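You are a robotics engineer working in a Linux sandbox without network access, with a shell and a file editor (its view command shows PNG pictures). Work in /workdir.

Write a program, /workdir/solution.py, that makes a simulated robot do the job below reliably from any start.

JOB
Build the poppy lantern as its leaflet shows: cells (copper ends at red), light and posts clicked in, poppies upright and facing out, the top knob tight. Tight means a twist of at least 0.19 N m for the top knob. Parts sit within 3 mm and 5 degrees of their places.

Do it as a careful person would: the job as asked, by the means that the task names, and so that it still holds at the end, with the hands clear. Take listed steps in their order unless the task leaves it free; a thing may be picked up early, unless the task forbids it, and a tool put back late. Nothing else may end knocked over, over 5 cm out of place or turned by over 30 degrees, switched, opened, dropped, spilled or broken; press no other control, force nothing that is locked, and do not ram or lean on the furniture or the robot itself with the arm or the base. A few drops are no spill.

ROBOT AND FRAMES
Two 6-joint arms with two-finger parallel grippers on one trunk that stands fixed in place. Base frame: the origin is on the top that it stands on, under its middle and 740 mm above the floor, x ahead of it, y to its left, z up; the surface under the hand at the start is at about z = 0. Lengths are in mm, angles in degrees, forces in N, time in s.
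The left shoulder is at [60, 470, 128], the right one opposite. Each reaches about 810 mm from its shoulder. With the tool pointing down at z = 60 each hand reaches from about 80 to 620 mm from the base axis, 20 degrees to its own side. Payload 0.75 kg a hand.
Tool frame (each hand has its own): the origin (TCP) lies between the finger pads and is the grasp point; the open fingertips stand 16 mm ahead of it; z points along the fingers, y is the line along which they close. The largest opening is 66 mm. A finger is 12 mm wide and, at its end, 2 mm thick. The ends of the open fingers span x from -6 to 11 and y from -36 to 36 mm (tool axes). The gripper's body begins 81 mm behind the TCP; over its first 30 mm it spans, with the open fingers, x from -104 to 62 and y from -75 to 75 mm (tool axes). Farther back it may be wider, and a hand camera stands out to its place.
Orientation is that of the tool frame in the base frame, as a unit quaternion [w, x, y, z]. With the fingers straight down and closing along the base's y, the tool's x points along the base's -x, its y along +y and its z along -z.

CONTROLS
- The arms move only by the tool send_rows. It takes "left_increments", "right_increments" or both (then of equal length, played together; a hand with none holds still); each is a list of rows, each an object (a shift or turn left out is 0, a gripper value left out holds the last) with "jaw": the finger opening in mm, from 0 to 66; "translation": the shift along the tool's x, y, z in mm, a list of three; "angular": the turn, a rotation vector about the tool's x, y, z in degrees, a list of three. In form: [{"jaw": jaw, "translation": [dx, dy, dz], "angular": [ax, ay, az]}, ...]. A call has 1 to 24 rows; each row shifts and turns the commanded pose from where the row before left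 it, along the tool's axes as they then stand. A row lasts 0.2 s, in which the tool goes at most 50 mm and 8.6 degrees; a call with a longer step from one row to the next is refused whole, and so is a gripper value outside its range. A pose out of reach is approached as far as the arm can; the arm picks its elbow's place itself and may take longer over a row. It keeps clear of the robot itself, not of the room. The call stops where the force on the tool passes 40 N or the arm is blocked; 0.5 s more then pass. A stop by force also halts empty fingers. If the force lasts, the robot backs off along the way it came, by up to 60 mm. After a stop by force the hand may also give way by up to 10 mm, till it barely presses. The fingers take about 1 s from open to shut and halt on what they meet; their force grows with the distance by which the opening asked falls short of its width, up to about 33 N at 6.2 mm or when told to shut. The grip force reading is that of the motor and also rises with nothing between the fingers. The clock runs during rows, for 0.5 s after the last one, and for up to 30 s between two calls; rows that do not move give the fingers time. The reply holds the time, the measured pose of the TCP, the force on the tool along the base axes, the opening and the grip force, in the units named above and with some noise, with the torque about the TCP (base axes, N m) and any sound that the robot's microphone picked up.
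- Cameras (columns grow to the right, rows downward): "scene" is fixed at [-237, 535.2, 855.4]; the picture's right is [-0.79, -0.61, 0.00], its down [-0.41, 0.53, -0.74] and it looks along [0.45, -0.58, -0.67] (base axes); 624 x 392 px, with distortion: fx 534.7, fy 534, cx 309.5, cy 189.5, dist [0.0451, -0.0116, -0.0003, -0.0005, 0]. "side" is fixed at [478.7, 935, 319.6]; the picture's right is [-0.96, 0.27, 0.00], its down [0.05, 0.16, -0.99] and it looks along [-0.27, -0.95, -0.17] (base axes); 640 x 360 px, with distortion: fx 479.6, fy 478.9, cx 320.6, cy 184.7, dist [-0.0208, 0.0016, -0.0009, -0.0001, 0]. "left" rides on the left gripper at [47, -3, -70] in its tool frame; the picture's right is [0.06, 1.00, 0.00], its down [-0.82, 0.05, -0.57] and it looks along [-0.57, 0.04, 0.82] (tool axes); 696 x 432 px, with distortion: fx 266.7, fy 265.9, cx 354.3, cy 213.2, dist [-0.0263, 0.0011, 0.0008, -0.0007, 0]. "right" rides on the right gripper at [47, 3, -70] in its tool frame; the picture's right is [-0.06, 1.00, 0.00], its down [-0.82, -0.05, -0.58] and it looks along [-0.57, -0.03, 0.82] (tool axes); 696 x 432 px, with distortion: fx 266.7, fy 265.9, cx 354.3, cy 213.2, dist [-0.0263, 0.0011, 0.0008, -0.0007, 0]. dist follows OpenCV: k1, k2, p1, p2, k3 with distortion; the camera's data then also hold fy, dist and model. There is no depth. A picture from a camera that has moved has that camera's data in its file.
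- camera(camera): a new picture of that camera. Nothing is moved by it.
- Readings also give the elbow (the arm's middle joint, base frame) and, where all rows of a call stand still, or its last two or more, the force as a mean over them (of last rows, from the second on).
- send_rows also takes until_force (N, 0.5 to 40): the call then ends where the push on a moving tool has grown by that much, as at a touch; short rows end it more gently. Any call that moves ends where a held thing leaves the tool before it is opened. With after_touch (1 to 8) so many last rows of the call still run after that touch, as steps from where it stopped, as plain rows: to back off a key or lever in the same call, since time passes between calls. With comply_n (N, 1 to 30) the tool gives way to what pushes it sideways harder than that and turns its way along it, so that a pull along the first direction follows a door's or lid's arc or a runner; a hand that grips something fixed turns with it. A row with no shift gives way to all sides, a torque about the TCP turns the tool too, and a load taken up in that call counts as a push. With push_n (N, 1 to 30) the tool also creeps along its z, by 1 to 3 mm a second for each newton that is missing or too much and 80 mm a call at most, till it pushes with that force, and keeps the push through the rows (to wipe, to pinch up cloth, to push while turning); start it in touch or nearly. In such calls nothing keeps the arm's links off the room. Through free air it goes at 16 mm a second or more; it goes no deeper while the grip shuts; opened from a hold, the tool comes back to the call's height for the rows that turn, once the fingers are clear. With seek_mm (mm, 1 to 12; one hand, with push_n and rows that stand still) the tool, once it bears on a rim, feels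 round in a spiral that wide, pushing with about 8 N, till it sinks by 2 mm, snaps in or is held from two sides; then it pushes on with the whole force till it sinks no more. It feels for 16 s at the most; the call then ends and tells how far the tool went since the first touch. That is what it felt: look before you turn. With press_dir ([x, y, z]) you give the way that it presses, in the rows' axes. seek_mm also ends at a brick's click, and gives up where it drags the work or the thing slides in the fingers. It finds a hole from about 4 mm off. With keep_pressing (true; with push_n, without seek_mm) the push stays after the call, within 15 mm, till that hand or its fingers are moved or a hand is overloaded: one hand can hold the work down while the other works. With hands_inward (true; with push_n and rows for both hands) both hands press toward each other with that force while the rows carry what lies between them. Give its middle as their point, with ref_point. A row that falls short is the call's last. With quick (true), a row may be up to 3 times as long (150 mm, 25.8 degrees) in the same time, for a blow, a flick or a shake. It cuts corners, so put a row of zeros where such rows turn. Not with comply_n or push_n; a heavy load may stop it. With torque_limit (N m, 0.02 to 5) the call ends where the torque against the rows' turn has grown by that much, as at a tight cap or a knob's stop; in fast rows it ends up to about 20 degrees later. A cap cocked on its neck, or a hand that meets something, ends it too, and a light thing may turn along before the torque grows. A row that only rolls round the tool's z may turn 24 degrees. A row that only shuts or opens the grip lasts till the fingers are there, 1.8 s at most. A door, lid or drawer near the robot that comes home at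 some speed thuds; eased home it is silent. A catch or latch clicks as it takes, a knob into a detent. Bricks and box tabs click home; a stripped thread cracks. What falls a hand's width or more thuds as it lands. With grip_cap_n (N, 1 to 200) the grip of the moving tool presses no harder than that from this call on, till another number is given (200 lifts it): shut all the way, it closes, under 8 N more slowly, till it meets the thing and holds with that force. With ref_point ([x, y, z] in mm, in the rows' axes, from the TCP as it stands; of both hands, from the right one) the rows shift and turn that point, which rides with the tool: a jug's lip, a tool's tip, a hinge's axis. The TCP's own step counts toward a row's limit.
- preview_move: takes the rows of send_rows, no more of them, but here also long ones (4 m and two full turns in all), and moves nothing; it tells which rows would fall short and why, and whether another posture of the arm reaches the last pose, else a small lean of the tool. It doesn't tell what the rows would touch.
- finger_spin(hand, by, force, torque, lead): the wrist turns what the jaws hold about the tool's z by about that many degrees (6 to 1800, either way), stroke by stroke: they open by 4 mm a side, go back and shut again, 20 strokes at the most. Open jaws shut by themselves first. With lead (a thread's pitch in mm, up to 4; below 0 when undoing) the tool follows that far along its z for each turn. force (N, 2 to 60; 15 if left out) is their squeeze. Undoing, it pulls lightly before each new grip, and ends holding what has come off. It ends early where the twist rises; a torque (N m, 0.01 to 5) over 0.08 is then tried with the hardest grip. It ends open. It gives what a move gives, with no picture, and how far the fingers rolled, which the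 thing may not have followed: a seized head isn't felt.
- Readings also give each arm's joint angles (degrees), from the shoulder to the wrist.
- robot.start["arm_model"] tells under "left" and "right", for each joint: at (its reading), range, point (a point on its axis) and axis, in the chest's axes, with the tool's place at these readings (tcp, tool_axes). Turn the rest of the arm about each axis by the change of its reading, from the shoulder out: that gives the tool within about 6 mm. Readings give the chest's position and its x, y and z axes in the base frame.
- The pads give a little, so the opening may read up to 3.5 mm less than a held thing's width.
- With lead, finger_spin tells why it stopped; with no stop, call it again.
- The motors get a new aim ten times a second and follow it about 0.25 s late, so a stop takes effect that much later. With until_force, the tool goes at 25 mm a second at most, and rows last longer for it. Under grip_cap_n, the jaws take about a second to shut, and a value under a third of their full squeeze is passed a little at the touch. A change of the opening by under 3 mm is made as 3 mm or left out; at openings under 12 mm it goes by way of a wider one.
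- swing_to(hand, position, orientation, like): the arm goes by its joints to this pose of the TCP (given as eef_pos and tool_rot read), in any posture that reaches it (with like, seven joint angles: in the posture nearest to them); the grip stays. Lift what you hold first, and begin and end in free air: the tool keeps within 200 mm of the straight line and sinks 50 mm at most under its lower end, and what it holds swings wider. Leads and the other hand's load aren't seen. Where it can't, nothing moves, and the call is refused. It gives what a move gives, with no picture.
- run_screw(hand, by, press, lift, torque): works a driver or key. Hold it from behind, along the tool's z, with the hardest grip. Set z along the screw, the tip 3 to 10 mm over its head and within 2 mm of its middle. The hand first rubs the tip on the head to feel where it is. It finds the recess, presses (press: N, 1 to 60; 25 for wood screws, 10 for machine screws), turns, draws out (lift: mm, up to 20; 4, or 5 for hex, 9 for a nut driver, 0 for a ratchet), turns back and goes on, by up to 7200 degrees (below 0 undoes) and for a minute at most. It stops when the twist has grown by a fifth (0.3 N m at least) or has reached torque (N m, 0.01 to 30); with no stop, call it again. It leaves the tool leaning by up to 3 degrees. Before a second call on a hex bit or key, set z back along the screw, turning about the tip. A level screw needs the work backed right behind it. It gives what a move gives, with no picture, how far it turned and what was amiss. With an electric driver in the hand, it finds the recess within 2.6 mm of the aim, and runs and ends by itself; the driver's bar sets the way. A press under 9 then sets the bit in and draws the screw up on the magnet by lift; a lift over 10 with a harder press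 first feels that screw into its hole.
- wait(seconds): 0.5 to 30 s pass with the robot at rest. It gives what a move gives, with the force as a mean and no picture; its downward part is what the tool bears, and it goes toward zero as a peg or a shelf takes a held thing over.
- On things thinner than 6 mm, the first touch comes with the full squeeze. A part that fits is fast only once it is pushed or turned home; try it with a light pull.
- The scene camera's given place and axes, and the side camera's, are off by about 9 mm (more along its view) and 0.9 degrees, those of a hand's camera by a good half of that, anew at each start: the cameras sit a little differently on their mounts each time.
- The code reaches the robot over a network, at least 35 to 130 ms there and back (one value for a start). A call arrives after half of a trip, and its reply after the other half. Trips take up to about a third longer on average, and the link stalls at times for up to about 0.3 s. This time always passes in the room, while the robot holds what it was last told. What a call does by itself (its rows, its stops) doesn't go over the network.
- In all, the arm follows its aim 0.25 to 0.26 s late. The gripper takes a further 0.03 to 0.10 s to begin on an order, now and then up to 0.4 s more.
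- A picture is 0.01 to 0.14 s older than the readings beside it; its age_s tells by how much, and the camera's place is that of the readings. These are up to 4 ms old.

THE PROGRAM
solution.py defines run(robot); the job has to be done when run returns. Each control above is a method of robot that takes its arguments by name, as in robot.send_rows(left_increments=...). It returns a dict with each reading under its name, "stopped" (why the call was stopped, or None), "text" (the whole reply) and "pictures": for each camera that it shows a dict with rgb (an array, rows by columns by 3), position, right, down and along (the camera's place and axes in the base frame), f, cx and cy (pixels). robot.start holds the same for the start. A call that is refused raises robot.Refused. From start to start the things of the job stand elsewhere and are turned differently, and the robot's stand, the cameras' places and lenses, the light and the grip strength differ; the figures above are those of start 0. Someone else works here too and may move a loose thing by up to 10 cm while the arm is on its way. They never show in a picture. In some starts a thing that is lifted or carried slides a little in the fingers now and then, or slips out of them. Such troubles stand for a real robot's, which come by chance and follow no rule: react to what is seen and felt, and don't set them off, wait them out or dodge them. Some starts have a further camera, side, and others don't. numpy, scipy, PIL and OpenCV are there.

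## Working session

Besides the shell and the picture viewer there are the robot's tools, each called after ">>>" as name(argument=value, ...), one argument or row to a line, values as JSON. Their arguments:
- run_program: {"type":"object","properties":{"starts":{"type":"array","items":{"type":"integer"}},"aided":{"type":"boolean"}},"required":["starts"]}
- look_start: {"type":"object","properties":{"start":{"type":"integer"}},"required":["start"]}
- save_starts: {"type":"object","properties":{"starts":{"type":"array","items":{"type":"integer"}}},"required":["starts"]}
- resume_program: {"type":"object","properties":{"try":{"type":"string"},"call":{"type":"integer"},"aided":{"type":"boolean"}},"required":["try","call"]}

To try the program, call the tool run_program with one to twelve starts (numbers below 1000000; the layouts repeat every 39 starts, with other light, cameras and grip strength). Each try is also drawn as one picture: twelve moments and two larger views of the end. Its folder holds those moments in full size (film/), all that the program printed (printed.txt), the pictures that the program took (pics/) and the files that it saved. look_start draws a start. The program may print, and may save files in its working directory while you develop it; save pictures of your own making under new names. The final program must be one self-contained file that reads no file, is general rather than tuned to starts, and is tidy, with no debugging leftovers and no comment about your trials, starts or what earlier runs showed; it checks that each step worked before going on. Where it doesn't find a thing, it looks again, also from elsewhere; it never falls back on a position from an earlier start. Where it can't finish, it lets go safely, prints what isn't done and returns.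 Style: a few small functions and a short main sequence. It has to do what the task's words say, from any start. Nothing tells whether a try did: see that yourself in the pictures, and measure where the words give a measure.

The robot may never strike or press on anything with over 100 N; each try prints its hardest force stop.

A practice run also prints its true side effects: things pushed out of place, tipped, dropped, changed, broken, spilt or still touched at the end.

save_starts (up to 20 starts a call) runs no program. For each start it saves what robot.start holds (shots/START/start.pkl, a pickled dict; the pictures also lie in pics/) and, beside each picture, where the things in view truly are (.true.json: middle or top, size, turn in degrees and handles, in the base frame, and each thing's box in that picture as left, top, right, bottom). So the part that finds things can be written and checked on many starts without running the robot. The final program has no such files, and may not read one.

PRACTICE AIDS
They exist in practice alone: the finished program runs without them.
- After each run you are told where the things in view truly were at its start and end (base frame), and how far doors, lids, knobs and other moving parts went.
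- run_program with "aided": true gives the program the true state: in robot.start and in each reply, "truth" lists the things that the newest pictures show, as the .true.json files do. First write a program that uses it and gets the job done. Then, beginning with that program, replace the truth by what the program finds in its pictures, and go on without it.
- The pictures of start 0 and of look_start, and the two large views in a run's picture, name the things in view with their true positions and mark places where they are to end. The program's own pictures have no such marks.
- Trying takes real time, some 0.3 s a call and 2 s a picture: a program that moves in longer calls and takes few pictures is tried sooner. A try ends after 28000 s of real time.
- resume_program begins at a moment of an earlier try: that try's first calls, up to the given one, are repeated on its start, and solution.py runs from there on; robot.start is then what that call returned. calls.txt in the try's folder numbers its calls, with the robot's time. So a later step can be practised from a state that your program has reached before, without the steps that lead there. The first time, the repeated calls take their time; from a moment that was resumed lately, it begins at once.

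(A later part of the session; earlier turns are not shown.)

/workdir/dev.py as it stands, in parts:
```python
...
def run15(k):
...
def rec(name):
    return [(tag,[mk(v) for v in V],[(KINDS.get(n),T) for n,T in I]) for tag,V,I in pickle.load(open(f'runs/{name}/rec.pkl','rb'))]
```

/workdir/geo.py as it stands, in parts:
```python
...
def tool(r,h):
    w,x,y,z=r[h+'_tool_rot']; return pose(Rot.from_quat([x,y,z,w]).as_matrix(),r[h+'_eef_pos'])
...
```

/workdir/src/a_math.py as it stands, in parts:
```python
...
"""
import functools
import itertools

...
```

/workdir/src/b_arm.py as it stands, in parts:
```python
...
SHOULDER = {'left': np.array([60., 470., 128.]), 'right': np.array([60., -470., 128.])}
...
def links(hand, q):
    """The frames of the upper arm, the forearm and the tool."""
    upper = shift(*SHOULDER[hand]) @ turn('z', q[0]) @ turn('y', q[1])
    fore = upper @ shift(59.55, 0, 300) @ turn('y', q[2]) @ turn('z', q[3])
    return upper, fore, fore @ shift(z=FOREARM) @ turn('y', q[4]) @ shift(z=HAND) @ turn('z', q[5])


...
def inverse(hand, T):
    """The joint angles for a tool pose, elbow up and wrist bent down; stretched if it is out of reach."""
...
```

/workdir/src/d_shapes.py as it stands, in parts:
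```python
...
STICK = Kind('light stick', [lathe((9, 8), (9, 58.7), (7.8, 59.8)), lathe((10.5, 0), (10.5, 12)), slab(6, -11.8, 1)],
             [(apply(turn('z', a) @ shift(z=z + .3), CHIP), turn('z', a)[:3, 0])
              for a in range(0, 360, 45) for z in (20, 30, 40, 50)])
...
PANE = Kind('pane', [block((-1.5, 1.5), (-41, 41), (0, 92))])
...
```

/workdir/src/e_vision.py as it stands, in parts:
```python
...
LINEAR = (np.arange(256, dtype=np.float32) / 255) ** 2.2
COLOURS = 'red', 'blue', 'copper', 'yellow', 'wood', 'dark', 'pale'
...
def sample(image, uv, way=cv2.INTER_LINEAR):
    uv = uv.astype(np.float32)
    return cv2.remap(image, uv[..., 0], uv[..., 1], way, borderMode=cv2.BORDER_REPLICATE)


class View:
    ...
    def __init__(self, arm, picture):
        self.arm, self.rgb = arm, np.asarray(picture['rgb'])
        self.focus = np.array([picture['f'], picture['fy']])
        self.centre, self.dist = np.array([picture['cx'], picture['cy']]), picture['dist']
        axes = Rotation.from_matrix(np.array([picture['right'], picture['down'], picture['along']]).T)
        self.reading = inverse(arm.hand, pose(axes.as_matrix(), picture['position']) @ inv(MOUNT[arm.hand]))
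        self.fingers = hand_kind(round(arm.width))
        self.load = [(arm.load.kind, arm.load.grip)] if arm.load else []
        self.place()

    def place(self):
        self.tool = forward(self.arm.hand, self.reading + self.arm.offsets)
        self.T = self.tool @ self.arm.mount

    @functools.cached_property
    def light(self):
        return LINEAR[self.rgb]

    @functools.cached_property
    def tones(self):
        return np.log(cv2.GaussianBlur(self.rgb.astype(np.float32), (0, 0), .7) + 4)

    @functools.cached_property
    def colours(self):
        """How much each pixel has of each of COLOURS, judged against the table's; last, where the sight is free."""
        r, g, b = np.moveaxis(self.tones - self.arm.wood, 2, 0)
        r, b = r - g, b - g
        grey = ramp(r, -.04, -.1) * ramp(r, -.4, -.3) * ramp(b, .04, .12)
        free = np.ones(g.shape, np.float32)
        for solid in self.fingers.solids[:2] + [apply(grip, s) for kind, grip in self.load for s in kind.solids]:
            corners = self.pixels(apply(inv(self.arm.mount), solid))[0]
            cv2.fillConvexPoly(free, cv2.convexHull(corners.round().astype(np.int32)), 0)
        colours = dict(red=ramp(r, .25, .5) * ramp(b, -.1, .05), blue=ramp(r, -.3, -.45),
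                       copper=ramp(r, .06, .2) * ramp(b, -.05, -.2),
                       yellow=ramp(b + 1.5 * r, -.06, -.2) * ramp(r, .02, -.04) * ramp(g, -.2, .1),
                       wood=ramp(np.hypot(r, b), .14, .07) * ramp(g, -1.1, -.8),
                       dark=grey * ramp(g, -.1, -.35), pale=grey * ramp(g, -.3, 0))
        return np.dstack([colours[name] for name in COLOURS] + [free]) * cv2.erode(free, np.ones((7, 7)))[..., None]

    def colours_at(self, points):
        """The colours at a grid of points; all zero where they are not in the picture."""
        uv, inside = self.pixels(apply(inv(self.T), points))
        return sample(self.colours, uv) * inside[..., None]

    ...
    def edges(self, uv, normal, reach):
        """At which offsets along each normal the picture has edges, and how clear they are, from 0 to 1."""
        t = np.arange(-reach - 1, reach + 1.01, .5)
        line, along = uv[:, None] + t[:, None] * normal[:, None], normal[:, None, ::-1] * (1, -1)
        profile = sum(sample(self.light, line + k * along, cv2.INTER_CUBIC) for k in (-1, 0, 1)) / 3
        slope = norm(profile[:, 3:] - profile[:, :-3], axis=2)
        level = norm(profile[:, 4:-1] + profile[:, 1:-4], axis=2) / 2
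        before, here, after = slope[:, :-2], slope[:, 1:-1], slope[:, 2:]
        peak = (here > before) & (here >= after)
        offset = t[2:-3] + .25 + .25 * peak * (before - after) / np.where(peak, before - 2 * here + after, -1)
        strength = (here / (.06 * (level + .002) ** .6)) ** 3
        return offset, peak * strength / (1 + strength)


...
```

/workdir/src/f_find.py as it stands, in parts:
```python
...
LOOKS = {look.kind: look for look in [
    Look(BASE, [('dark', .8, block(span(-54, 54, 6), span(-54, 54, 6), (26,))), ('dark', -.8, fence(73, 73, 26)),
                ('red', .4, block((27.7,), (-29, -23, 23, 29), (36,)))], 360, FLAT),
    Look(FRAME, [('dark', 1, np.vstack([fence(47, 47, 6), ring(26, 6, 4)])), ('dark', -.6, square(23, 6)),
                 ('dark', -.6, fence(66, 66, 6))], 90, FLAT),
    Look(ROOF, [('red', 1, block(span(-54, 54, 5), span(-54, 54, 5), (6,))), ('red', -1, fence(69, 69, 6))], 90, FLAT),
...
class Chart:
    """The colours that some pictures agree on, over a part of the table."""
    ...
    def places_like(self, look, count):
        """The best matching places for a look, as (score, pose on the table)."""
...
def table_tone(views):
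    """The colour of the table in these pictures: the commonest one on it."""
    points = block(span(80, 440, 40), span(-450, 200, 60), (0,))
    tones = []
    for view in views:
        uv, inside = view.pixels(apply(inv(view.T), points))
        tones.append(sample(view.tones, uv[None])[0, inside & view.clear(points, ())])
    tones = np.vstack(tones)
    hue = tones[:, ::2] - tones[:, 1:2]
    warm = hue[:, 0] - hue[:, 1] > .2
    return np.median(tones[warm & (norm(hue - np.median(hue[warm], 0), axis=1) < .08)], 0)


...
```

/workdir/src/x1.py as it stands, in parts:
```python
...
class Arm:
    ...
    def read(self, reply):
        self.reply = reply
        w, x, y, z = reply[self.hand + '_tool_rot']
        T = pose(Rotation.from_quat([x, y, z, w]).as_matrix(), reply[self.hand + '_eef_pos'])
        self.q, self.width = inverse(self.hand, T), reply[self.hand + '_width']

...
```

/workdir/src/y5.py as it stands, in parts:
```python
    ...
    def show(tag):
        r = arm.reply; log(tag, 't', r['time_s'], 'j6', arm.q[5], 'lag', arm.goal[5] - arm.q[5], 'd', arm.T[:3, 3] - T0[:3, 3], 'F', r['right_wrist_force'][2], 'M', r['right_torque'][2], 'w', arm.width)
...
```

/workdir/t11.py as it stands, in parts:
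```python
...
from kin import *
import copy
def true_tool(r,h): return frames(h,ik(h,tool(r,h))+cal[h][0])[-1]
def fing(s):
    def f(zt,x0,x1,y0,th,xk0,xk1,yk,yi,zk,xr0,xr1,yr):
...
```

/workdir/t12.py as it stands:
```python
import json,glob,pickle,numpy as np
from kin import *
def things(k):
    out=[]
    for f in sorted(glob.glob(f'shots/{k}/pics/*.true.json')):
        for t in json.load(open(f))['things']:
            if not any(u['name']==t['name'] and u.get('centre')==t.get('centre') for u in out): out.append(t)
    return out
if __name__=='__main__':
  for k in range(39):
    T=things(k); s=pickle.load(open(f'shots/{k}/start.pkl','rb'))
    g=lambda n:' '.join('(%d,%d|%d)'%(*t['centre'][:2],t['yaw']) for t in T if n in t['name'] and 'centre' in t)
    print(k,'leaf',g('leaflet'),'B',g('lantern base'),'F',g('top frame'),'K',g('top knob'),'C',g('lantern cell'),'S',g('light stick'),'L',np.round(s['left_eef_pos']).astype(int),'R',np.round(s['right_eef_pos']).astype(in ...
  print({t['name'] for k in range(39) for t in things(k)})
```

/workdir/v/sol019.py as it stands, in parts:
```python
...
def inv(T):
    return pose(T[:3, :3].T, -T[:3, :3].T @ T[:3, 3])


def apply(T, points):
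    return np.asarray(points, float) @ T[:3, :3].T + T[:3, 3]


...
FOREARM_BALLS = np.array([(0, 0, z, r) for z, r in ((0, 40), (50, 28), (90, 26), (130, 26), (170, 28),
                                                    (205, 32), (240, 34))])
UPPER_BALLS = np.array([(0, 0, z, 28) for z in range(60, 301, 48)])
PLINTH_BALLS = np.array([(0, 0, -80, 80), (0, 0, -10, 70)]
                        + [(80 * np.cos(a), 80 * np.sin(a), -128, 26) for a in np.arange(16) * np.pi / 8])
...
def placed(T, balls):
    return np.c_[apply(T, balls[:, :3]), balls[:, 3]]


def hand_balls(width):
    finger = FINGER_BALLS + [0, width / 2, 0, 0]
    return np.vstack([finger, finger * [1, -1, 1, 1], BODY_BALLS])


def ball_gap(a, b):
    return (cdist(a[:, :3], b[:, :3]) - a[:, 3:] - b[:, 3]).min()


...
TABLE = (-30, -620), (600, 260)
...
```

```bash
cd /workdir; ls runs | tail -30; ls -la runs/024_start7; tail -5 runs/024_start7/calls.txt | cut -c1-300; cat runs/024_start7/printed.txt | head; cat pr.sh zs.sh show.py; cat dev.py
```

```text
015_start22
015_start24
015_start26
015_start27
015_start3
015_start8
016_start0
016_start1
017_start13
017_start3
018_start13
018_start3
019_start13
019_start3
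019_start4
019_start6
020_start3
021_start3
022_start3
023_start3
024_start1
024_start10
024_start12
024_start13
024_start2
024_start4
024_start5
024_start6
024_start7
024_start9
total 1632
drwxr-xr-x  4 agent agent    4096 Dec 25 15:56 .
drwxr-xr-x 53 agent agent    4096 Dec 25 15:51 ..
-rw-r--r--  1 agent agent    1241 Jan  1  1970 calls.txt
drwxr-xr-x  2 agent agent    4096 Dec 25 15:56 film
-rw-r--r--  1 agent agent 1569297 Jan  1  1970 film.png
drwxr-xr-x  2 agent agent    4096 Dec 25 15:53 pics
-rw-r--r--  1 agent agent       0 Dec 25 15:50 printed.txt
-rw-r--r--  1 agent agent   77755 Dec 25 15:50 solution.py
62 118.9 s camera
63 121.5 s send_rows
64 121.6 s camera
65 123.3 s send_rows
66 123.4 s camera
#!/bin/bash
# pr.sh RUN : one line per pick/place
python - "$@" <<'P'
import sys,re
for r in sys.argv[1:]:
    out='== '+r
    for l in open(f'/workdir/runs/{r}/printed.txt'):
        n=[float(x) for x in re.findall(r'-?\d+\.?\d*',l)]; w=l.split()
        if not w: continue
        if w[0]=='PICK': out+='\n%d %s %s%d'%(n[-1],w[1][:5],w[-7+1][:1] if 0 else ('L' if ' left ' in l else 'R'),n[0])+('' if 'True' in l else '~')
        elif w[0]=='PLACE': out+=' >%d'%n[0]+('' if 'True' in l else '~')
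        elif w[0] in('locate','fine','placed','wide','slid?'): out+=' %s%d'%({'locate':w[1][0],'fine':'g','placed':'P','wide':'W','slid?':'S'}[w[0]],100*n[0])+('(%.0f,%.0f)'%(max(map(abs,n[2:5])),max(map(abs,n[5:8]))) if max(map(abs,n[2:5]))>2.5 or max(map(abs,n[5:8]))>4 else '')
        elif w[0]=='seek': out+=' seek%.0f'%n[5]
        elif w[0]=='open': out+=' @%.0f'%n[5]
        elif w[0]=='facing': out+=' f%d'%(100*n[0])
        elif w[0]=='CALL' and ('snap' in l or 'click' in l): out+=' *'
        elif w[0]=='CALL' and ('sank' in l or w[3]=='None' and w[4].startswith('[')): pass
        elif w[0] in('CALL','TRUTH','Setback:','BLOCKED','Traceback','KNOB','Not','Done') or 'Error' in w[0] or 'Trouble' in w[0]: out+=' <'+l.strip()[:150]+'>'
    print(out)
P
#!/bin/bash
# zs.sh RUN kind : descents as z/height/Fz
awk -v k="$2" '/^PICK/{on=($2==k)} on' /workdir/runs/$1/printed.txt | python -c "
import sys,re
out=''
for l in sys.stdin:
    n=[float(x) for x in re.findall(r'-?\d+\.?\d*',l)]; w=l.split()
    if not w: continue
    if w[0] in('PLACE','BLOCKED'): out+=('\n' if w[0]=='PLACE' else ' B\n')
    elif w[0]=='z': out+=' %d/%.0f/%.0f'%(n[0],n[6],n[9])+('(%.1f,%.1f)'%(n[4],n[5]) if n[9]>9 else '')
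    elif w[0]=='seek': out+=' SEEK/%.0f/%.0f'%(n[5],n[8])
    elif 'snap' in l or 'click' in l: out+=' *'
print(out)"
# show.py RUN tag kind first count [radius] [size] [cols] [z]: overlay crops
from dev import *
run,tag,name,first,count=sys.argv[1:6]; a=[float(x) for x in sys.argv[6:]]+[None]*4; rad,size,cols=a[0] or 80,int(a[1] or 400),int(a[2] or 4)
P=[r for r in rec(run) if r[0] in tag.split(',') and r[2] and r[2][0][0] and r[2][0][0].name.startswith(name)]; print(len(P),[p[0] for p in P][int(first):][:int(count)])
ims=[]
for tag,V,I in P[int(first):][:int(count)]:
    I=[i for i in I if i[0]]; c=apply(I[0][1],I[0][0].middle if a[3] is None else (0,0,a[3]))
    ims+=[draw(v,I,c,rad,size,.6) for v in V]
save('v/a.png',grid(ims,cols))
# dev helpers: import the modules of src/ as one namespace
import glob,pickle,time,sys
log=lambda *a: None
keep=checkpoint=log
exec(''.join(open(f).read() for f in sorted(glob.glob('/workdir/src/[a-w]_*.py'))))
np.set_printoptions(suppress=True,linewidth=200,precision=2)
from geo import gam,save,grid
from t12 import things as true_things
class Rb:
    def __init__(s,start): s.start=start
def run15(k):
    st,log=pickle.load(open(f'runs/015_start{k}/log.pkl','rb')); arms={h:Arm(Rb(st),h) for h in('right','left')}
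    V=[]
    for tag,h,p,r,tr in log:
        v=View(arms[h],p); v.tag=tag; V.append(v)
    T={}
    for l in [st['truth']]+[l[4] for l in log]:
        for t in l or []:
            if 'centre' in t:
                g=T.setdefault(t['name'],[]); g[:]=[u for u in g if norm(np.subtract(u['centre'],t['centre']))>12]+[t]
    return arms,V,T
S15=[1,3,8,11,13,16,17,20,22,24,26,27]
def draw(v,items,c=None,rad=None,out=400,g=.7,things=()):
    """overlay of (kind,T) items; crop about the world point c"""
    if c is None: s=out/696; p=np.array([347.5,215.5]); W,H=out,int(432*s)
    else:
        C=apply(inv(v.T),c); p=v.pixels(C)[0]; s=out/(2*rad*v.focus[0]/max(C[2],20)); W=H=out
    im=gam(cv2.warpAffine(v.rgb,np.array([[-s,0,W/2+s*p[0]],[0,-s,H/2+s*p[1]]]),(W,H),flags=cv2.INTER_CUBIC),g)
    for n,(kind,T) in enumerate(items):
        oth=[Thing(a,b) for a,b in items if b is not T]+list(things)
        for q in v.outline(kind,T,oth)[0]: cv2.circle(im,tuple(((np.array([W,H])/2-s*(q-p))*16).astype(int).tolist()),12,[(0,255,0),(0,255,255),(255,255,0),(255,0,255)][n%4],-1,cv2.LINE_AA,4)
    return im
def from_truth(T):
    out=[]
    for name,L in T.items():
        for t in L:
            name=t['name']; c=np.array(t['centre'],float); Y=turn('z',t['yaw']); P=shift(*c)@Y
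            if name=='lantern base': out.append(Thing(BASE,P@shift(z=-c[2])))
            elif name=='top frame': out.append(Thing(FRAME,P@shift(z=-24)))
            elif name=='lantern roof': out.append(Thing(ROOF,P@shift(z=-c[2])))
            elif name=='top knob': out.append(Thing(KNOB,P@shift(z=-15)))
            elif name=='grooved post': out.append(Thing(POST,P@shift(z=-46)))
            elif name=='poppy pane': out.append(Thing(PANE,P@turn('z',-90)@shift(z=-46)))
            elif name=='lantern cell': out.append(Thing(CELL,P))
            elif name=='light stick': out.append(Thing(STICK,P@turn('y',t['tilt'])@shift(z=-24)))
    ps=[t for t in out if t.kind is POST]
    if len(ps)==4:
        c=np.mean([t.T[:3,3] for t in ps],0); d=max(ps,key=lambda t:t.T[1,3]).T[:3,3]-c
        out.append(Thing(STAND,shift(c[0],c[1])@turn('z',heading(d)-90)))
    ps=[t for t in out if t.kind is PANE]
    if len(ps)==4:
        c=np.mean([t.T[:3,3] for t in ps],0); out.append(Thing(RACK,shift(c[0],c[1])@turn('z',heading(ps[0].T[:3,0]))))
    return out
def cal15(k):
    arms,V,T=run15(k); x=pickle.load(open('v/cal15.pkl','rb'))[k]
    for h,y in(('right',x[:12]),('left',x[12:24])): arms[h].offsets=y[:6]; arms[h].mount=MOUNT[h]@twist(y[6:])
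    for v in V: v.place()
    return arms,V,from_truth(T)
KINDS={k.name:k for k in (BASE,CELL,STICK,POST,PANE,FRAME,ROOF,KNOB,STAND,RACK)}
class _A: pass
def mk(v):
    w=View.__new__(View); w.rgb=cv2.imdecode(v[0],1); w.arm=_A(); w.arm.hand,w.T,w.tool,w.focus,w.centre,w.dist,wd,w.arm.wood,w.arm.mount=v[1:10]; w.fingers=hand_kind(round(wd)); w.width=wd; w.load=v[10] and [(KINDS[n],g) for n,g in v[10]] if len(v)>10 else []; return w
def rec(name):
    return [(tag,[mk(v) for v in V],[(KINDS.get(n),T) for n,T in I]) for tag,V,I in pickle.load(open(f'runs/{name}/rec.pkl','rb'))]
```

```bash
cd /workdir; free -m; cat /sys/fs/cgroup/memory.max /sys/fs/cgroup/memory.peak /sys/fs/cgroup/memory.events 2>/dev/null; cat runs/024_start7/calls.txt | awk '{printf "%s:%s ", $1, $4}'; ls runs/024_start7/pics | tail -8; du -sh runs; df -h /workdir | tail -1; nproc
```

```text
               total        used        free      shared  buff/cache   available
Mem:            3984         353        3373          13         485        3631
Swap:              0           0           0
1:swing_to 2:send_rows 3:swing_to 4:send_rows 5:send_rows 6:camera 7:send_rows 8:camera 9:send_rows 10:camera 11:send_rows 12:camera 13:send_rows 14:send_rows 15:camera 16:send_rows 17:camera 18:send_rows 19:camera 20:send_rows 21:camera 22:send_rows 23:camera 24:send_rows 25:camera 26:send_rows 27:camera 28:send_rows 29:send_rows 30:camera 31:send_rows 32:camera 33:send_rows 34:camera 35:send_rows 36:camera 37:send_rows 38:send_rows 39:send_rows 40:send_rows 41:camera 42:send_rows 43:camera 44:send_rows 45:send_rows 46:camera 47:send_rows 48:send_rows 49:send_rows 50:camera 51:send_rows 52:camera 53:send_rows 54:camera 55:send_rows 56:camera 57:send_rows 58:send_rows 59:send_rows 60:camera 61:send_rows 62:camera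 63:send_rows 64:camera 65:send_rows 66:camera 078_left.json
078_left.png
080_left.json
080_left.png
082_left.json
082_left.png
085_left.json
085_left.png
2.5G	runs
/dev/vda        252G  4.3G   77G   6% /
2
```

```bash
cd /workdir; dmesg 2>/dev/null | tail -5; cat t35.py; cat > t48.py <<'E'
import resource
from dev import *
m=lambda: resource.getrusage(resource.RUSAGE_SELF).ru_maxrss//1024
print('import',m())
arms,V,T=run15(3); print(len(V),m())
for a in arms.values(): a.wood=table_tone([v for v in V if v.arm is a])
print('tone',m())
for v in V[:26]: v.light; v.colours
print('colours',m())
t=time.time(); c=Chart(V[:10],*TABLE)
for k in LOOKS: c.places_like(LOOKS[k],3)
print('chart',m(),time.time()-t,len(c.layers))
E
python t48.py
```

```text
import dev
from dev import *
out=[]
dev.log=lambda *a: out.append(a)
for k in map(int,sys.argv[1:]) if sys.argv[1:] else S15:
    arms,V,TH=cal15(k); t0=time.time(); out.clear(); DEBUG.clear()
    sv=[v for v in V if v.tag=='survey']
    for a in arms.values(): a.wood=table_tone([v for v in sv if v.arm is a])
    B=Builder(arms['right'].robot); B.arms=[arms['right'],arms['left']]
    B.take_stock(sv)
    err={}
    for t in B.things:
        tr=[u for u in TH if u.kind is t.kind]
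        if tr: err.setdefault(t.kind.name[:5],[]).append(int(min(norm(u.middle-t.middle) for u in tr)))
    print(k,len(V),round(time.time()-t0),[B.count(k) for k in COUNTS],[int(100*d[2]) for d in DEBUG if d[0] is RACK],'seat',[int(a[3]*100) for a in out if a[0]=='  seat'],'facing',[int(a[4]*100) for a in out if a[0] in('base','cell','pane')],[int(heading(t.T[:2,0])) for t in B.of_kind(PANE)][:1],flush=True)
import 117
26 132
tone 226
colours 591
chart 638 3.3207900524139404 8
```

```bash
cd /workdir; ./pr.sh 024_start6 024_start13 024_start10 | cut -c1-420; python show.py 024_start6 pick,grip light 0 4 60 330 4
```

```text
== 024_start6
67 cell R11 c74 f52 c69 g67 >1 b73 g70 * @-3 P70
99 cell R22 c70 f52 c69 g68 >0 b73 g67 * @-4 P68
130 light R29 l68 l69 S39(10,10) g42(2,4) >59 b68 S40(7,11) g35(3,2) b69 S43(12,11) g42(12,11) b70 S40(13,11) g36(2,5) b68 S41(14,12) g44(14,12) <Setback: the light stick does not go in.> b73 s78 r65 >59 b71 S41(13,12) g28(3,47) b71 S36(12,11) g34(3,6) b70 S41(7,11) g38(7,11) b70 S40(13,11) g35(3,3) <Setback: the light stick does not go in.> b74 s72 r68 >60 b71 S42(12,9) g43(12,9) b71 S44(10,12) g46(10,12) b72 S44(12
== 024_start13
69 cell R8 c75 f50 c71 g73(3,0) >0 b72 g69 * @0 P70
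102 cell R21 c72 f68 c71 g71 >0 b74 g70 * @-1 P65
135 light R47 l69 l68 g68 >44 b73 g66 * seek-3 @-3 P68
170 post R0 s72 p70 p67 g67 >0 b72 g66 * @-3 P68
203 post R0 s71 p66 p68 g71 >0 b70 g69 * seek-1 @-1 P65
233 post R0 s78 p66 p68 g72 >0 b70 g69 * seek-1 @-1 P66
263 post R0 s77 p68 p70 g71 >0 b71 g68 * seek-1 @-1 P68
289 pane L2 r63 p71(4,1) p61 S69(7,1) g69(7,1) >1 b72 g72(4,2) @-2 P74
331 pane L2 r55(4,1) W64(4,2) p71 p68 g63(6,0) >1 b71 S59 g60 <BLOCKED> <TRUTH moved grooved post [220. -30. 73.] -> [222. -22. 73.] tilt 0 call 379> b62(5,3) W68(6,2) S52(6,2) g54(6,3) <BLOCKED> b68 S49(9,1) g47(9,2) b67 S51(7,1) g51(8,1) <BLOCKED> <Setback: the pane does not go in.> b70 s78 r62 >3 b67 S34(15,10) g34(15,10) b66 S41(16,11) g41(16,11) b67 S40(23,13) g42(23,13) b68 S39(5,4) g41(5,4) <Setback: the pane 
== 024_start10
66 cell R10 c74 f75 c72 g68 >0 b71 g61 * @-1 P61
100 cell R22 c71 f52 c69 g70 >11 b71 g71 * @0 P61
131 light R32 l68 <CALL 137 send_rows None row 4 (row 4: the arm would meet the robot's body; short by 4.0 mm and 0.0 degrees)> <CALL 138 send_rows None row 3 (row 3: the arm would meet the robot's body; short by 3.0 mm and 1.0 degrees)> <CALL 139 send_rows None row 1 (row 1: the arm would meet the robot's body; short by 3.0 mm and 2.0 degrees)> l69 <CALL 151 send_rows None row 3 (row 3: the arm would meet the robot'
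173 light R50 <Setback: the right arm has no free way.> <Traceback (most recent call last):> <<run_path>.Trouble: the right arm has no free way> <Traceback (most recent call last):> <<run_path>.Trouble: the right arm has no free way>
14 ['pick', 'grip', 'grip', 'grip']
```

View /workdir/v/a.png

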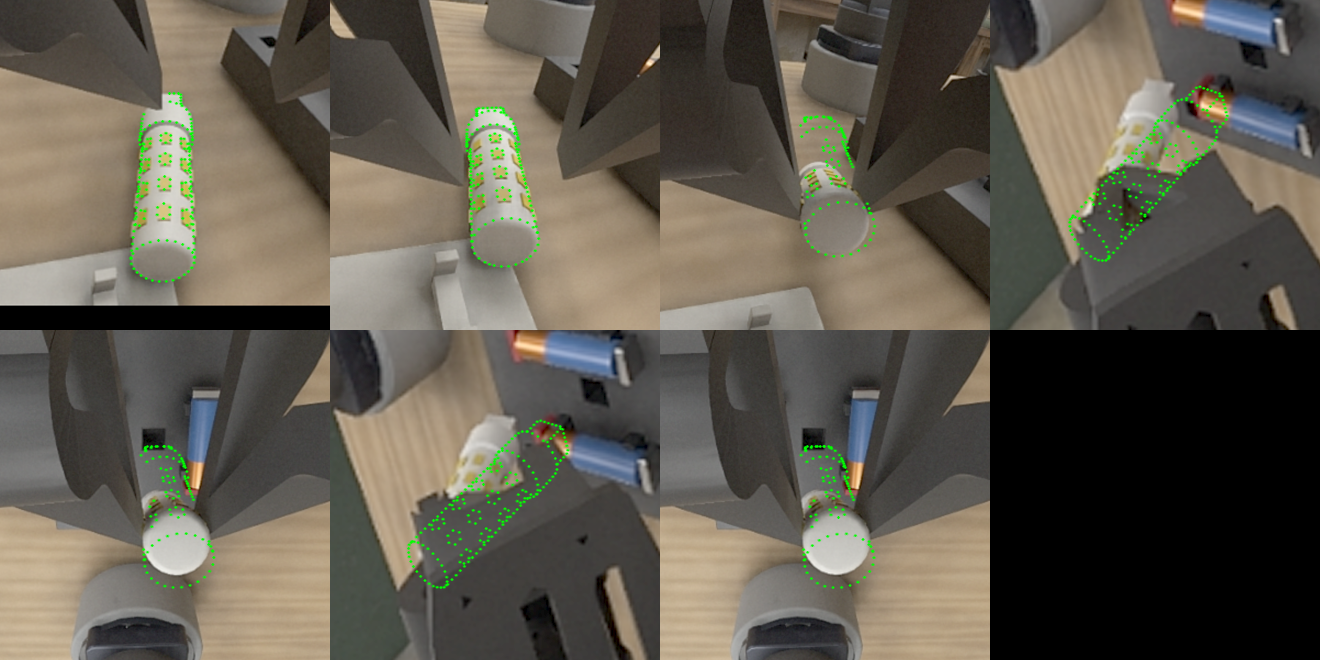

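```bash
cd /workdir; grep -n -A45 "PICK light" runs/024_start10/printed.txt | cut -c1-230 | head -64; cat > t49.py <<'E'
from dev import *
R=rec('024_start10')
for tag,V,I in R:
    if tag in('pick','grip') and I[0][0] is STICK:
        for v in V:
            q=inverse('right',v.tool); up,fo,to=links('right',q); hb=placed(to,hand_balls(29)); pl=PLINTH_BALLS+[*SHOULDER['right'],0]
            D=cdist(hb[:,:3],pl[:,:3])-hb[:,3:]-pl[:,3]; i,j=np.unravel_index(D.argmin(),D.shape)
            print(tag,q,v.tool[:3,3],v.tool[:3,2],v.tool[:3,0],'gap',D.min(),hand_balls(29)[i],j,'own',ball_gap(hb,placed(up,UPPER_BALLS)),ball_gap(hb,placed(fo,FOREARM_BALLS)[:-1]))
E
python t49.py
```

```text
88:PICK light stick right lean 32.75 True call 131
89- locate light stick 0.68 190.69 [0.02 0.52 0.74 0.24 -1.03 1.24]
90- CALL 137 send_rows None row 4 (row 4: the arm would meet the robot's body; short by 4.0 mm and 0.0 degrees)
91- CALL 138 send_rows None row 3 (row 3: the arm would meet the robot's body; short by 3.0 mm and 1.0 degrees)
92- settle [-2.37 4.83 -19.11] [0.04 5.8 1.51 2.52 -4.16 -2.6 ]
93- CALL 139 send_rows None row 1 (row 1: the arm would meet the robot's body; short by 3.0 mm and 2.0 degrees)
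94- settle [-2.36 5.13 -18.63] [0.16 5.58 1.51 2.52 -4.13 -2.42]
95- settle [-3. 7.55 -21.02] [0.92 6.86 1.41 2.79 -4.38 -1.32]
96- settle [-3.42 7.18 -19.89] [0.71 6.86 1.23 2.67 -3.85 -0.99]
97- settle [-3.66 7.46 -19.74] [0.83 6.3 1.48 2.7 -4.08 -0.92]
98- settle [-3.38 7.6 -19.89] [0.65 6.71 1.37 2.87 -3.95 -1.18]
99- settle [-4.26 8.88 -21.27] [1.19 7.09 1.47 2.9 -4.22 -0.64]
100- settle [-4.59 8.29 -20.19] [0.9 6.54 1.56 2.84 -4. -0.5 ]
101- settle [-4.61 8.39 -19.29] [0.89 6.42 1.46 2.82 -3.74 -0.83]
102- settle [-4.06 8.68 -19.32] [1. 6.15 1.58 2.93 -4.01 -0.7 ]
103- settle [-4.3 9.22 -20.25] [0.92 6.8 1.53 3.14 -3.98 -0.8 ]
104- settle [-4.31 8.7 -20.67] [0.94 6.8 1.55 2.99 -4.11 -0.79]
105- locate light stick 0.69 379.43 [-0.67 -0.03 0.27 0.01 1.18 0.1 ]
106- CALL 151 send_rows None row 3 (row 3: the arm would meet the robot's body; short by 4.0 mm and 0.0 degrees)
107- down [-0.67 -3.66 1.98] [3.77 -7.88 39. ] F [0.7 -0.5 2.9] w 28.8 0.1
108- shut [-0.5 -3.37 1.94] [3.27 -7.68 38.31] F [-2.4 -0.1 3.2] w 0.0 22.5
109-Setback: the fingers missed the light stick.
110- CALL 168 send_rows None row 9 (row 9: joint 5 at its end (1 is at the shoulder); short by 22.0 mm and 6.0 degrees)
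111- locate base 0.72 944.34 [0.86 -0.41 -0.14 -0.17 0.15 0.03]
112- locate stand 0.71 590.99 [-2.29 0.4 0.1 0.14 -0.06 0.65]
113- locate rack 0.64 725.6 [-0.1 0.1 0.22 0.17 0.12 -0.18]
114-wall [200. -618. 450.] 0.0 [0. 0. 1.] 0.0
115-beyond [475. 500. 140.] 0.0 [0. 0. 1.] 0.0
116-base [234.45 -45.46 19.85] 42.15 [-0.01 0. 1. ] 0.82
117-stand [281.32 -223.1 8.31] 0.79 [-0.01 -0. 1. ] 0.0
118-rack [315.28 139.16 8.94] 155.86 [0. 0. 1.] 0.0
119-leaflet [587.13 -29.72 129.33] -1.28 [0.43 0. 0.9 ] 0.0
120-post [325.16 -164.24 63.51] 1.1 [-0.01 -0. 1. ] 0.0
121-post [325.75 -203.61 63.21] 1.53 [-0. 0. 1.] 0.0
122-post [326.83 -281.27 63.2 ] 0.97 [-0.01 -0. 1. ] 0.0
123-post [326.83 -242.32 63.21] 0.1 [-0.01 -0. 1. ] 0.0
124-pane [333.92 130.31 51.11] 155.66 [0.05 -0.02 1. ] 0.5
125-pane [366.59 115.48 51.71] 155.69 [0.05 -0.02 1. ] 0.55
126-pane [296.67 146.99 51. ] 155.74 [-0.05 0.03 1. ] 0.15
127-pane [263.51 161.89 50.92] 155.75 [-0.05 0.03 1. ] 0.29
128-roof [411.75 -26.7 18.12] 12.29 [-0. -0.01 1. ] 0.0
129-top frame [434.26 -257.95 23.1 ] 79.43 [-0. -0. 1.] 0.0
130-knob [432.28 108.82 15.05] -0.03 [-0. 0. 1.] 0.0
131-light stick [183.06 -369.34 16.11] -149.3 [0.35 -0.94 -0.07] 0.0
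132:PICK light stick right lean 50.44 True call 173
133-Setback: the right arm has no free way.
134-Traceback (most recent call last):
135-  File "solution.py", line 1513, in fit_all
136-    self.advance(kind)
137-    ~~~~~~~~~~~~^^^^^^
138-  File "solution.py", line 1490, in advance
139-    self.pick(arm, thing, G)
140-    ~~~~~~~~~^^^^^^^^^^^^^^^
141-  File "solution.py", line 1364, in pick
142-    self.go(arm, shift(z=HOVER) @ thing.T @ topside(thing) @ G)
143-    ~~~~~~~^^^^^^^^^^^^^^^^^^^^^^^^^^^^^^^^^^^^^^^^^^^^^^^^^^^^
144-  File "solution.py", line 970, in go
145-    raise Trouble(f'the {arm.hand} arm has no free way')
146-<run_path>.Trouble: the right arm has no free way
147-
148-During handling of the above exception, another exception occurred:
149-
150-Traceback (most recent call last):
151-  File "solution.py", line 1568, in run
pick [-11.71 -21.86 150.42  28.09  72.35  42.45] [ 196.49 -406.65   72.35] [-0.19  0.5  -0.85] [-0.32  0.78  0.53] gap 8.649142930038053 [  9. -64. -90.  19.] 1 own 70.43705862918796 20.999999999999986
pick [-13.55 -19.12 152.15  28.    67.28  35.7 ] [ 199.53 -414.52   54.47] [-0.16  0.49 -0.86] [-0.38  0.77  0.51] gap 5.070140889497253 [  9. -64. -90.  19.] 1 own 76.8090183882392 21.0
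```

```bash
cd /workdir; for s in 1 2 4 5 6 9 10 12 13; do echo -n "$s:"; ./zs.sh 024_start$s cell | cut -c1-150 | head -5; done; grep -h -m1 "short by" -r runs/01*/printed.txt | head -3 | cut -c1-300
```

```text
1:
 11/12/6 8/10/5 5/7/5 2/5/10(-0.1,1.3) 0/2/10(-0.3,1.4) * -3/0/16(-0.5,1.2)
 11/11/5 8/8/5 5/5/6 2/4/8 0/2/12(0.1,0.1) * -3/-1/10(0.1,0.0)
2:
 11/12/4 8/9/6 5/8/9 2/3/4 0/2/7 -3/2/10(-0.7,-0.5) -6/1/17(-0.4,-0.4) * -9/-3/14(-0.3,0.3)
 11/12/4 8/9/6 5/8/9 2/5/9 0/4/12(-0.0,-0.4) -3/3/13(-0.0,-0.0) -6/2/17(-0.1,0.2) -9/1/18(0.1,0.8) -12/-1/18(0.4,1.8) -15/-2/19(0.1,1.9) -18/-5/20(0.3
 11/13/4 8/12/8 5/10/10(0.5,0.7) 2/8/10(0.9,0.3) 0/8/16(1.0,0.3) SEEK/8/12 SEEK/8/11 B
 11/12/5 8/10/10(0.1,0.9) 5/10/13(0.1,0.9) SEEK/10/12 SEEK/10/8 B
4:
 11/13/5 8/9/5 5/7/5 2/5/8 0/3/9 * -3/-0/11(0.6,0.8)
 11/12/4 8/8/5 5/6/5 2/4/6 0/3/10(-0.1,0.1) -3/0/10(-0.3,-0.0) * -6/-2/12(0.1,0.1)
5:
 11/12/4 8/11/8 5/6/4 2/5/8 0/4/10(0.4,1.2) * -3/1/10(0.5,1.3)
 11/12/4 8/8/4 5/5/4 2/4/7 0/3/11(-0.1,-0.2) * -3/-0/9
6:
 11/12/5 8/11/6 5/8/8 2/5/8 0/4/10(0.4,1.1) -3/3/14(0.3,1.2) -6/1/15(-0.1,1.2) * -9/-2/15(0.1,1.2)
 11/11/4 8/10/8 5/9/8 2/7/8 0/5/13(-0.0,1.1) -3/2/14(0.6,0.6) -6/2/15(0.6,0.6) -9/-1/15(0.4,0.6) * -12/-3/16(0.4,0.4)
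9:
 11/12/5 8/9/5 5/8/8 2/6/10(0.4,0.9) 0/2/8 -3/2/13(0.5,0.5) -6/1/20(0.5,0.6) -9/0/20(1.0,1.1) -12/-2/21(1.6,1.9) -15/-6/21(1.4,2.3) B

 11/11/4 8/9/4 5/6/5 2/5/8 0/4/15(0.3,1.1) -3/4/20(0.3,1.1) -6/4/23(0.3,1.1) -9/4/28(0.3,1.1) SEEK/4/13 SEEK/4/13 B
 11/12/4 8/10/9 5/8/9(0.2,0.5) 2/7/13(0.2,0.7) 0/7/20(0.2,0.7) -3/7/24(0.1,0.7) -6/7/27(0.1,0.8) -9/7/32(0.1,0.8) SEEK/7/13 SEEK/8/9 B
10:
 11/12/4 8/9/4 5/6/5 2/5/8 0/4/10(-0.8,1.0) -3/1/10(-0.9,0.8) * -6/-1/11(-0.9,1.0)
 11/11/3 8/8/4 5/6/6 2/5/9 0/3/11(-0.4,0.4) * -3/-1/10(-0.2,0.0)
12:
 11/12/4 8/9/5 5/7/5 2/6/9 0/4/12(0.2,1.0) * -3/1/9
 11/11/4 8/9/7 5/8/9(0.3,0.0) 2/5/10(0.4,-0.2) 0/3/11(0.3,-0.3) -3/2/13(0.6,-0.2) -6/2/21(0.6,-0.2) -9/2/23(0.6,-0.2) -12/1/23(0.4,0.6) -15/-1/25(0.6,


13:
 11/13/4 8/10/4 5/6/5 2/5/7 0/4/9(-0.5,0.6) * -3/1/10(-0.4,0.5)
 11/12/3 8/8/3 5/5/5 2/4/6 0/3/10(-0.4,0.2) * -3/-1/11(-0.4,-0.1)
```

```bash
cd /workdir; for k in light post; do for s in 1 4 5 13; do echo -n "$s $k:"; ./zs.sh 024_start$s $k | cut -c1-150 | head -5; done; done; for s in 1 4; do ./zs.sh 024_start$s pane | cut -c1-260| head -3; ./zs.sh 024_start$s top | cut -c1-200; done;  grep -A40 "PLACE" runs/024_start13/printed.txt | grep -B16 -m1 BLOCKED | cut -c1-120
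```

```text
1 light:

 11/12/5 8/10/8 5/8/9(0.2,0.4) 2/6/9 0/5/13(0.4,0.4) -3/3/18(0.8,1.3) * -6/-0/15(0.8,1.4)
4 light:
 11/12/4 8/10/5 5/8/9(-0.4,1.0) 2/5/8 0/5/10(-0.2,1.1) -3/4/14(-0.4,1.2) -6/3/16(-0.3,1.8) * -9/-1/15(0.3,1.4)
5 light:
 11/13/4 8/9/4 5/9/7 2/9/11(-0.5,0.8) SEEK/1/0 * SEEK/-4/-0
13 light:
 11/12/5 8/9/7 5/9/11(0.6,-0.0) * SEEK/-3/1
1 post:
 11/12/4 8/12/14(-0.3,0.9) * SEEK/-1/-2
 11/12/5 8/12/12(-0.6,0.1) * SEEK/-0/4
 11/12/6 8/8/5 5/7/6 2/3/5 0/1/6 -3/-0/13(-0.6,-0.3) -6/-0/17(0.2,0.4) * -9/-1/17(-0.0,0.5)
 11/14/14(0.0,-0.7) * SEEK/-0/1
4 post:
 11/12/4 8/9/6 5/6/6 2/2/5 0/1/7 -3/1/13(-0.2,0.6) -6/0/16(-0.0,1.8) * -9/-1/20(-0.3,1.2)
 11/12/5 8/12/12(0.2,0.3) * SEEK/-1/2
 11/11/7 8/11/13(-0.0,-0.2) * SEEK/-1/2
 11/13/11(0.2,0.4) * SEEK/1/-2
5 post:
 11/12/5 8/9/5 5/6/5 2/3/4 0/0/6 -3/-0/11(0.2,0.4) -6/-0/16(0.9,1.8) * -9/-1/17(1.1,1.4)
 11/12/7 8/12/12(0.1,0.4) * SEEK/-1/-1
 11/12/9(0.2,-0.1) 8/12/13(0.2,0.6) * SEEK/-0/-2
 11/12/7 8/12/9 5/12/15(0.6,0.5) * SEEK/-1/4
13 post:
 11/12/6 8/9/5 5/5/5 2/2/4 0/1/9 -3/1/15(0.3,0.1) -6/1/13(0.4,0.2) * -9/-0/13(1.0,0.9)
 11/13/4 8/12/13(-0.8,0.6) * SEEK/-1/1
 11/11/3 8/11/12(-0.2,0.3) * SEEK/-1/-3
 11/12/5 8/11/14(-0.0,1.2) * SEEK/-1/-1

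 101/100/5 98/99/6 95/96/5 92/94/5 89/88/5 86/86/5 76/77/6 66/67/5 56/57/7 46/47/5 36/38/5 26/27/5 16/18/5 6/8/6 3/4/5 0/1/5 -2/-0/13(0.3,-0.2)
 101/101/5 98/98/4 95/96/5 92/93/5 89/90/6 86/87/5 76/77/5 66/67/6 56/57/5 46/48/6 36/38/5 26/28/6 16/17/6 6/7/6 3/5/4 0/0/4 -2/0/10(-0.1,-0.0) -5/0/14(0.1,-0.0)

 8/9/4 5/7/8 2/4/4 0/0/5 -3/-0/16(-0.5,0.4)

 101/103/5 98/99/5 95/94/5 92/92/5 89/88/5 86/86/5 76/78/5 66/66/5 56/58/6 46/48/6 36/36/5 26/27/4 16/16/5 6/6/5 3/3/4 0/1/10(0.4,0.1) -2/1/11(0.5,0.1)
 101/101/5 98/97/6 95/94/4 92/91/4 89/88/6 86/84/5 76/75/5 66/67/5 56/56/6 46/47/6 36/36/4 26/27/4 16/17/7 6/8/5 3/4/5 0/1/7 -2/1/15(-0.1,0.3)

 8/8/5 5/7/5 2/3/4 0/2/5 -3/-0/9(-0.6,0.8) -6/-0/16(-0.4,0.8)
 z 89.5 [0.71 -0.06 0.02] [1.28 -0.47 84.38] F [2.8 -10.7 6.4] w 2.1 33.0
 z 86.5 [0.57 -0.13 -0.01] [1.95 -1.12 81.95] F [3.1 -12.9 6.5] w 2.1 32.8
 z 76.5 [0.61 -0.03 0. ] [1.41 -1.85 73.32] F [2.4 -10.3 5.4] w 2.1 33.5
 z 66.5 [0.76 0.04 0.02] [1.73 -2.39 60.63] F [4. -15.5 6.8] w 2.1 32.8
 z 56.5 [0.67 -0.19 0.24] [1.65 -2.77 48.24] F [5.1 -19.7 4.8] w 2.1 33.3
 z 46.5 [0.56 -0.15 0.25] [1.28 -2.5 39.52] F [4.6 -19. 4.5] w 2.1 33.0
 z 36.5 [0.45 -0.1 0.51] [1.57 -2.23 30.6 ] F [5.1 -19.7 5.9] w 2.1 32.9
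 z 26.5 [0.29 -0.16 0.62] [1.37 -1.66 20.79] F [4. -19.4 4.3] w 2.1 33.1
 z 16.5 [0.12 0.03 0.79] [1.56 -1.62 14.43] F [4.3 -15.8 7.1] w 2.1 33.3
 z 6.5 [-0.14 0.01 0.82] [1.25 -1.4 7.1 ] F [2.6 -12.9 6.8] w 2.1 33.3
 z 3.5 [-0.3 -0.06 0.89] [1.01 -1.55 4.18] F [1.6 -10.7 7.1] w 2.1 32.9
 z 0.5 [-0.29 -0.05 0.87] [1.48 -1.42 2.28] F [1.6 -10.4 8.3] w 2.1 33.4
 z -2.5 [-0.44 -0.12 0.84] [1.24 -1.08 -0.22] F [0.9 -7. 6.6] w 2.1 33.0
 z -5.5 [-0.45 -0.11 0.92] [1.2 -0.83 -2.92] F [0.5 -4. 5.3] w 2.1 33.0
 z -8.5 [-0.55 -0.07 0.91] [1.48 -1.32 -3.25] F [2. -7.1 8.8] w 2.1 32.7
 z -11.5 [-0.7 -0.13 1.01] [1.7 -1.46 -7.47] F [1.5 -8.9 7.1] w 2.1 33.0
BLOCKED
```

```bash
cd /workdir; cp -r src src_bak024; python - <<'E'
import re
p='src/e_vision.py'; s=open(p).read()
s=s.replace('''    @functools.cached_property
    def light(self):
        return LINEAR[self.rgb]

    @functools.cached_property
    def tones(self):
''','''    def moved(self, tool):
        """The same camera with the tool elsewhere, to tell what it would show."""
        view = copy.copy(self)
        view.tool, view.T = tool, tool @ self.arm.mount
        return view

    @functools.lru_cache(4)
    def light(self):
        return cv2.LUT(self.rgb, LINEAR)

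    def tones(self):
''')
s=s.replace("self.tones - self.arm.wood","self.tones() - self.arm.wood")
s=s.replace('''        return np.dstack([colours[name] for name in COLOURS] + [free]) * cv2.erode(free, np.ones((7, 7)))[..., None]
''','''        free = 255 * cv2.erode(free, np.ones((7, 7)))
        return np.dstack([(colours[name] * free).astype(np.uint8) for name in COLOURS] + [free.astype(np.uint8)])
''')
s=s.replace("return sample(self.colours, uv) * inside[..., None]","return sample(self.colours, uv) * (inside[..., None] / np.float32(255))")
s=s.replace("sample(self.light, line","sample(self.light(), line")
s=s.replace("self.arm, self.rgb = arm, np.asarray(picture['rgb'])","self.arm, self.rgb = arm, np.ascontiguousarray(picture['rgb'], np.uint8)")
open(p,'w').write(s)
p='src/f_find.py'; s=open(p).read()
s=s.replace("sample(view.tones, uv[None])","sample(view.tones(), uv[None])")
open(p,'w').write(s)
p='src/a_math.py'; s=open(p).read()
s=s.replace("import functools\n","import copy\nimport functools\n")
open(p,'w').write(s)
E
sed -i 's/v.light; v.colours/v.light(); v.colours/' t48.py; python t48.py; time python t35.py 3 13 22; cat t41.py; cat t28.py
```

```text
import 117
26 132
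tone 140
colours 226
chart 278 3.1722757816314697 8
3 26 32 [2, 1, 4, 4, 1, 1, 1] [61, 29, 24] seat [59, 60, 59, 64, 73, 73, 74, 70] facing [91, 60, 65, 74, 28, 88, 59] [164]
13 26 30 [2, 1, 4, 4, 1, 1, 1] [60, 30] seat [65, 62, 64, 66, 73, 74, 70, 70] facing [93, 79, 79, 29, 28, 49, 69] [163]
22 26 31 [2, 1, 4, 4, 1, 1, 1] [62, 31, 30] seat [61, 61, 61, 64, 66, 74, 73, 73] facing [96, 26, 69, 35, 27, 94, 58] [-169]
# replay grip fits with the mid-plane constraint, and the composite's timing
from dev import *
t=time.time(); A=assembly([(BASE,np.eye(4))]+[(k,P) for k in (POST,FRAME,ROOF) for P,_ in SEATS[BASE,k]]); print('assembly',time.time()-t,len(A.points))
for run in sys.argv[1:]:
    out={}
    for tag,V,I in rec(run):
        if tag!='grip': continue
        K,T=I[0]; th=Thing(K,T); g=inv(V[-1].tool)@T
        # nominal: project on the mid-plane
        if K is PANE:
            ax=g[:3,0]*np.sign(g[1,0]); R=Rotation.align_vectors([[0,1,0]],[ax])[0].as_matrix(); g=shift(3,0,10)@pose(R,[0,0,0])@shift(-3,0,-10)@g; g[1,3]=0
        else:
            ax=g[:3,0 if K is CELL else 2]; b=ax*(1,0,1); R=Rotation.align_vectors([b/norm(b)],[ax])[0].as_matrix(); g=shift(3,0,10)@pose(R,[0,0,0])@shift(-3,0,-10)@g; g[1,3]=0
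        th.grip=g; f=best_fit(K,[V[-1].tool@g],leeway(th),V,[],shaken=4,slack=.15); old=Fit(K,T,(.1,)*6,V,[],(2.5,),.15)
        G=inv(V[-1].tool)@f.T
        if K is PANE: ax=G[:3,0]*np.sign(G[1,0]); y=-(ax@(np.array([3,0,10])-G[:3,3]))/ax[1]; e=(y,57*ax[2])
        else:
            ax=G[:3,0 if K is CELL else 2]; p=G[:3,3]+ax*(ax@(np.array([3,0,8])-G[:3,3])); e=(p[1],57*ax[1])
        out.setdefault(K.name,[]).append('%d>%d(%.1f/%.1f)'%(100*old.score,100*f.score,*e))
    print(run)
    for k,v in out.items(): print('  ',k,*v[:8])
from dev import *
import sys
ks=list(map(int,sys.argv[1:]))
for k in ks:
    st=pickle.load(open(f'shots/{k}/start.pkl','rb')); B=Bench(Rb(st)); B.things=from_truth({str(i):[t] for i,t in enumerate(true_things(k)) if "centre" in t})+[Thing(WALL,shift(y=-580)),Thing(BEYOND,np.eye(4))]
    xm=max(t.middle[0]+(65 if t.kind in(ROOF,FRAME) else 15) for t in B.things if t.kind in(ROOF,FRAME,KNOB)); 
    B.things.append(Thing(LEAFLET,shift(max(490,xm+5),-80)@turn('y',25)))
    for t in B.of_kind(PANE):
        if t.T[0,0]>0: t.T=t.T@QUARTERS[2]
    for t in B.of_kind(CELL):
        if t.T[2,3]>8: t.T[2,3]=max(t.T[2,3],14)
    out=[]; t0=time.time()
    for kind in CELL,STICK,POST,PANE,FRAME,ROOF,KNOB:
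        loose=B.of_kind(kind); out.append('| '+kind.name.split()[-1])
        for n in range(12):
            if not loose: break
            seats=B.empty_seats(kind,(BASE,)); t=loose[0]
            if kind is PANE: t=min(loose,key=lambda t:norm(t.T[:3,3]-SHOULDER['right']))
            P=Planner(B,t)
            try: arm,G,S0,S1,seat=P.plan(seats)
            except Trouble: out.append('XXX'); loose.remove(t); B.things.remove(t); B.things.append(Thing(kind,seats[0].T)); continue
            a=t.T@S0@G; b=seat.T@S1@G; L=lambda T:int(round(np.degrees(np.arccos(min(1,-T[2,2])))))
            t.T=seat.T; t.seat=seat; fin=seat in seats
            out.append(f"{arm.hand[0]}{L(a)}/{L(b)}{'' if fin else '>'}({P.total:.0f})")
            if fin: loose.remove(t)
    print(k,' '.join(out),'%.0fs'%(time.time()-t0),flush=True)
real	1m34.535s
user	2m11.809s
sys	0m0.895s
```

```bash
cd /workdir; cat > t50.py <<'E'
# pane grips: pose in tool frame through the records
from dev import *
for run in sys.argv[1:]:
    for tag,V,I in rec(run):
        if tag in('pick','grip') and I[0][0] is PANE:
            T=I[0][1]; g=inv(V[-1].tool)@T; c=apply(g,(0,0,92))
            if tag=='pick': print('\n',run[4:],V[-1].arm.hand[0],'pick z %.1f lean %.1f %.1f'%(T[2,3],*np.degrees(T[2,:2])),end=' ')
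            else: print('| %d: x%.1f z%.1f a%.1f'%(len(V),c[0],c[2],np.degrees(g[0,2])),end=' ')
E
python t50.py 024_start1 024_start4 024_start5 024_start13 019_start13 | cut -c1-220
```

```text
 start1 r pick z 3.9 lean -3.3 0.4 | 1: x3.7 z-6.1 a-0.6 | 2: x3.5 z-4.4 a0.2 
 start1 r pick z 3.8 lean -3.6 0.7 | 1: x4.3 z-4.3 a0.3 | 2: x4.2 z-3.9 a0.7 
 start1 r pick z 3.3 lean 1.6 0.8 | 1: x3.9 z-6.3 a-0.1 | 2: x3.7 z-4.5 a0.6 
 start1 r pick z 5.3 lean 3.8 0.7 | 1: x2.8 z-3.7 a-2.1 | 2: x2.6 z-3.6 a0.1 
 start4 r pick z 5.9 lean -3.3 0.0 | 1: x4.1 z-5.8 a0.1 | 2: x4.3 z-5.0 a0.2 
 start4 r pick z 5.5 lean -3.6 0.1 | 1: x2.9 z-4.4 a-0.3 | 2: x2.9 z-3.9 a-0.3 
 start4 r pick z 6.2 lean 2.4 0.8 | 1: x2.9 z-7.6 a1.0 | 2: x3.1 z-5.9 a1.2 
 start4 r pick z 6.0 lean 2.9 0.6 | 1: x3.6 z-3.0 a-0.0 | 2: x4.2 z-1.1 a0.3 
 start5 l pick z 5.0 lean -3.0 -0.1 | 1: x4.1 z-3.9 a0.6 | 2: x3.0 z-3.7 a0.8 
 start5 l pick z 4.8 lean -3.3 -0.3 | 1: x3.3 z-4.6 a0.3 | 2: x3.3 z-3.8 a0.0 
 start5 l pick z 4.9 lean 2.0 -0.5 | 1: x5.0 z-3.5 a14.8 | 2: x4.8 z-4.1 a14.8 
 start5 l pick z 6.2 lean 4.7 -1.0 | 1: x1.0 z-2.1 a-27.5 | 2: x0.9 z-1.8 a-27.1 
 start13 l pick z 2.2 lean -1.5 -0.4 | 1: x6.2 z-11.6 a-0.8 | 2: x6.1 z-7.9 a1.1 
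 start13 l pick z 1.3 lean -4.2 0.1 | 1: x4.8 z2.5 a0.3 | 2: x1.1 z4.5 a-2.0 | 2: x-6.0 z-1.3 a-4.4 | 2: x-6.1 z-1.4 a-4.3 | 2: x-5.0 z-9.7 a-4.0 | 2: x-5.4 z-9.8 a-4.0 | 2: x-6.4 z-9.2 a-4.1 | 2: x-6.7 z-8.7 a-4.1 | 2: 
 start13 l pick z 3.0 lean -1.9 -0.1 | 1: x3.6 z-5.2 a1.0 | 2: x2.2 z-4.9 a0.3 
 start13 l pick z 3.1 lean -4.6 0.0 | 1: x5.2 z-2.0 a0.9 | 2: x5.2 z-4.6 a1.0 | 2: x-4.6 z-6.1 a-3.3 | 2: x-5.9 z-7.6 a-6.7 | 2: x-8.3 z-6.9 a-8.9 | 2: x-11.4 z-9.0 a-17.3 | 2: x-11.0 z-3.2 a-28.8 | 2: x-13.0 z-1.5 a-35.
```

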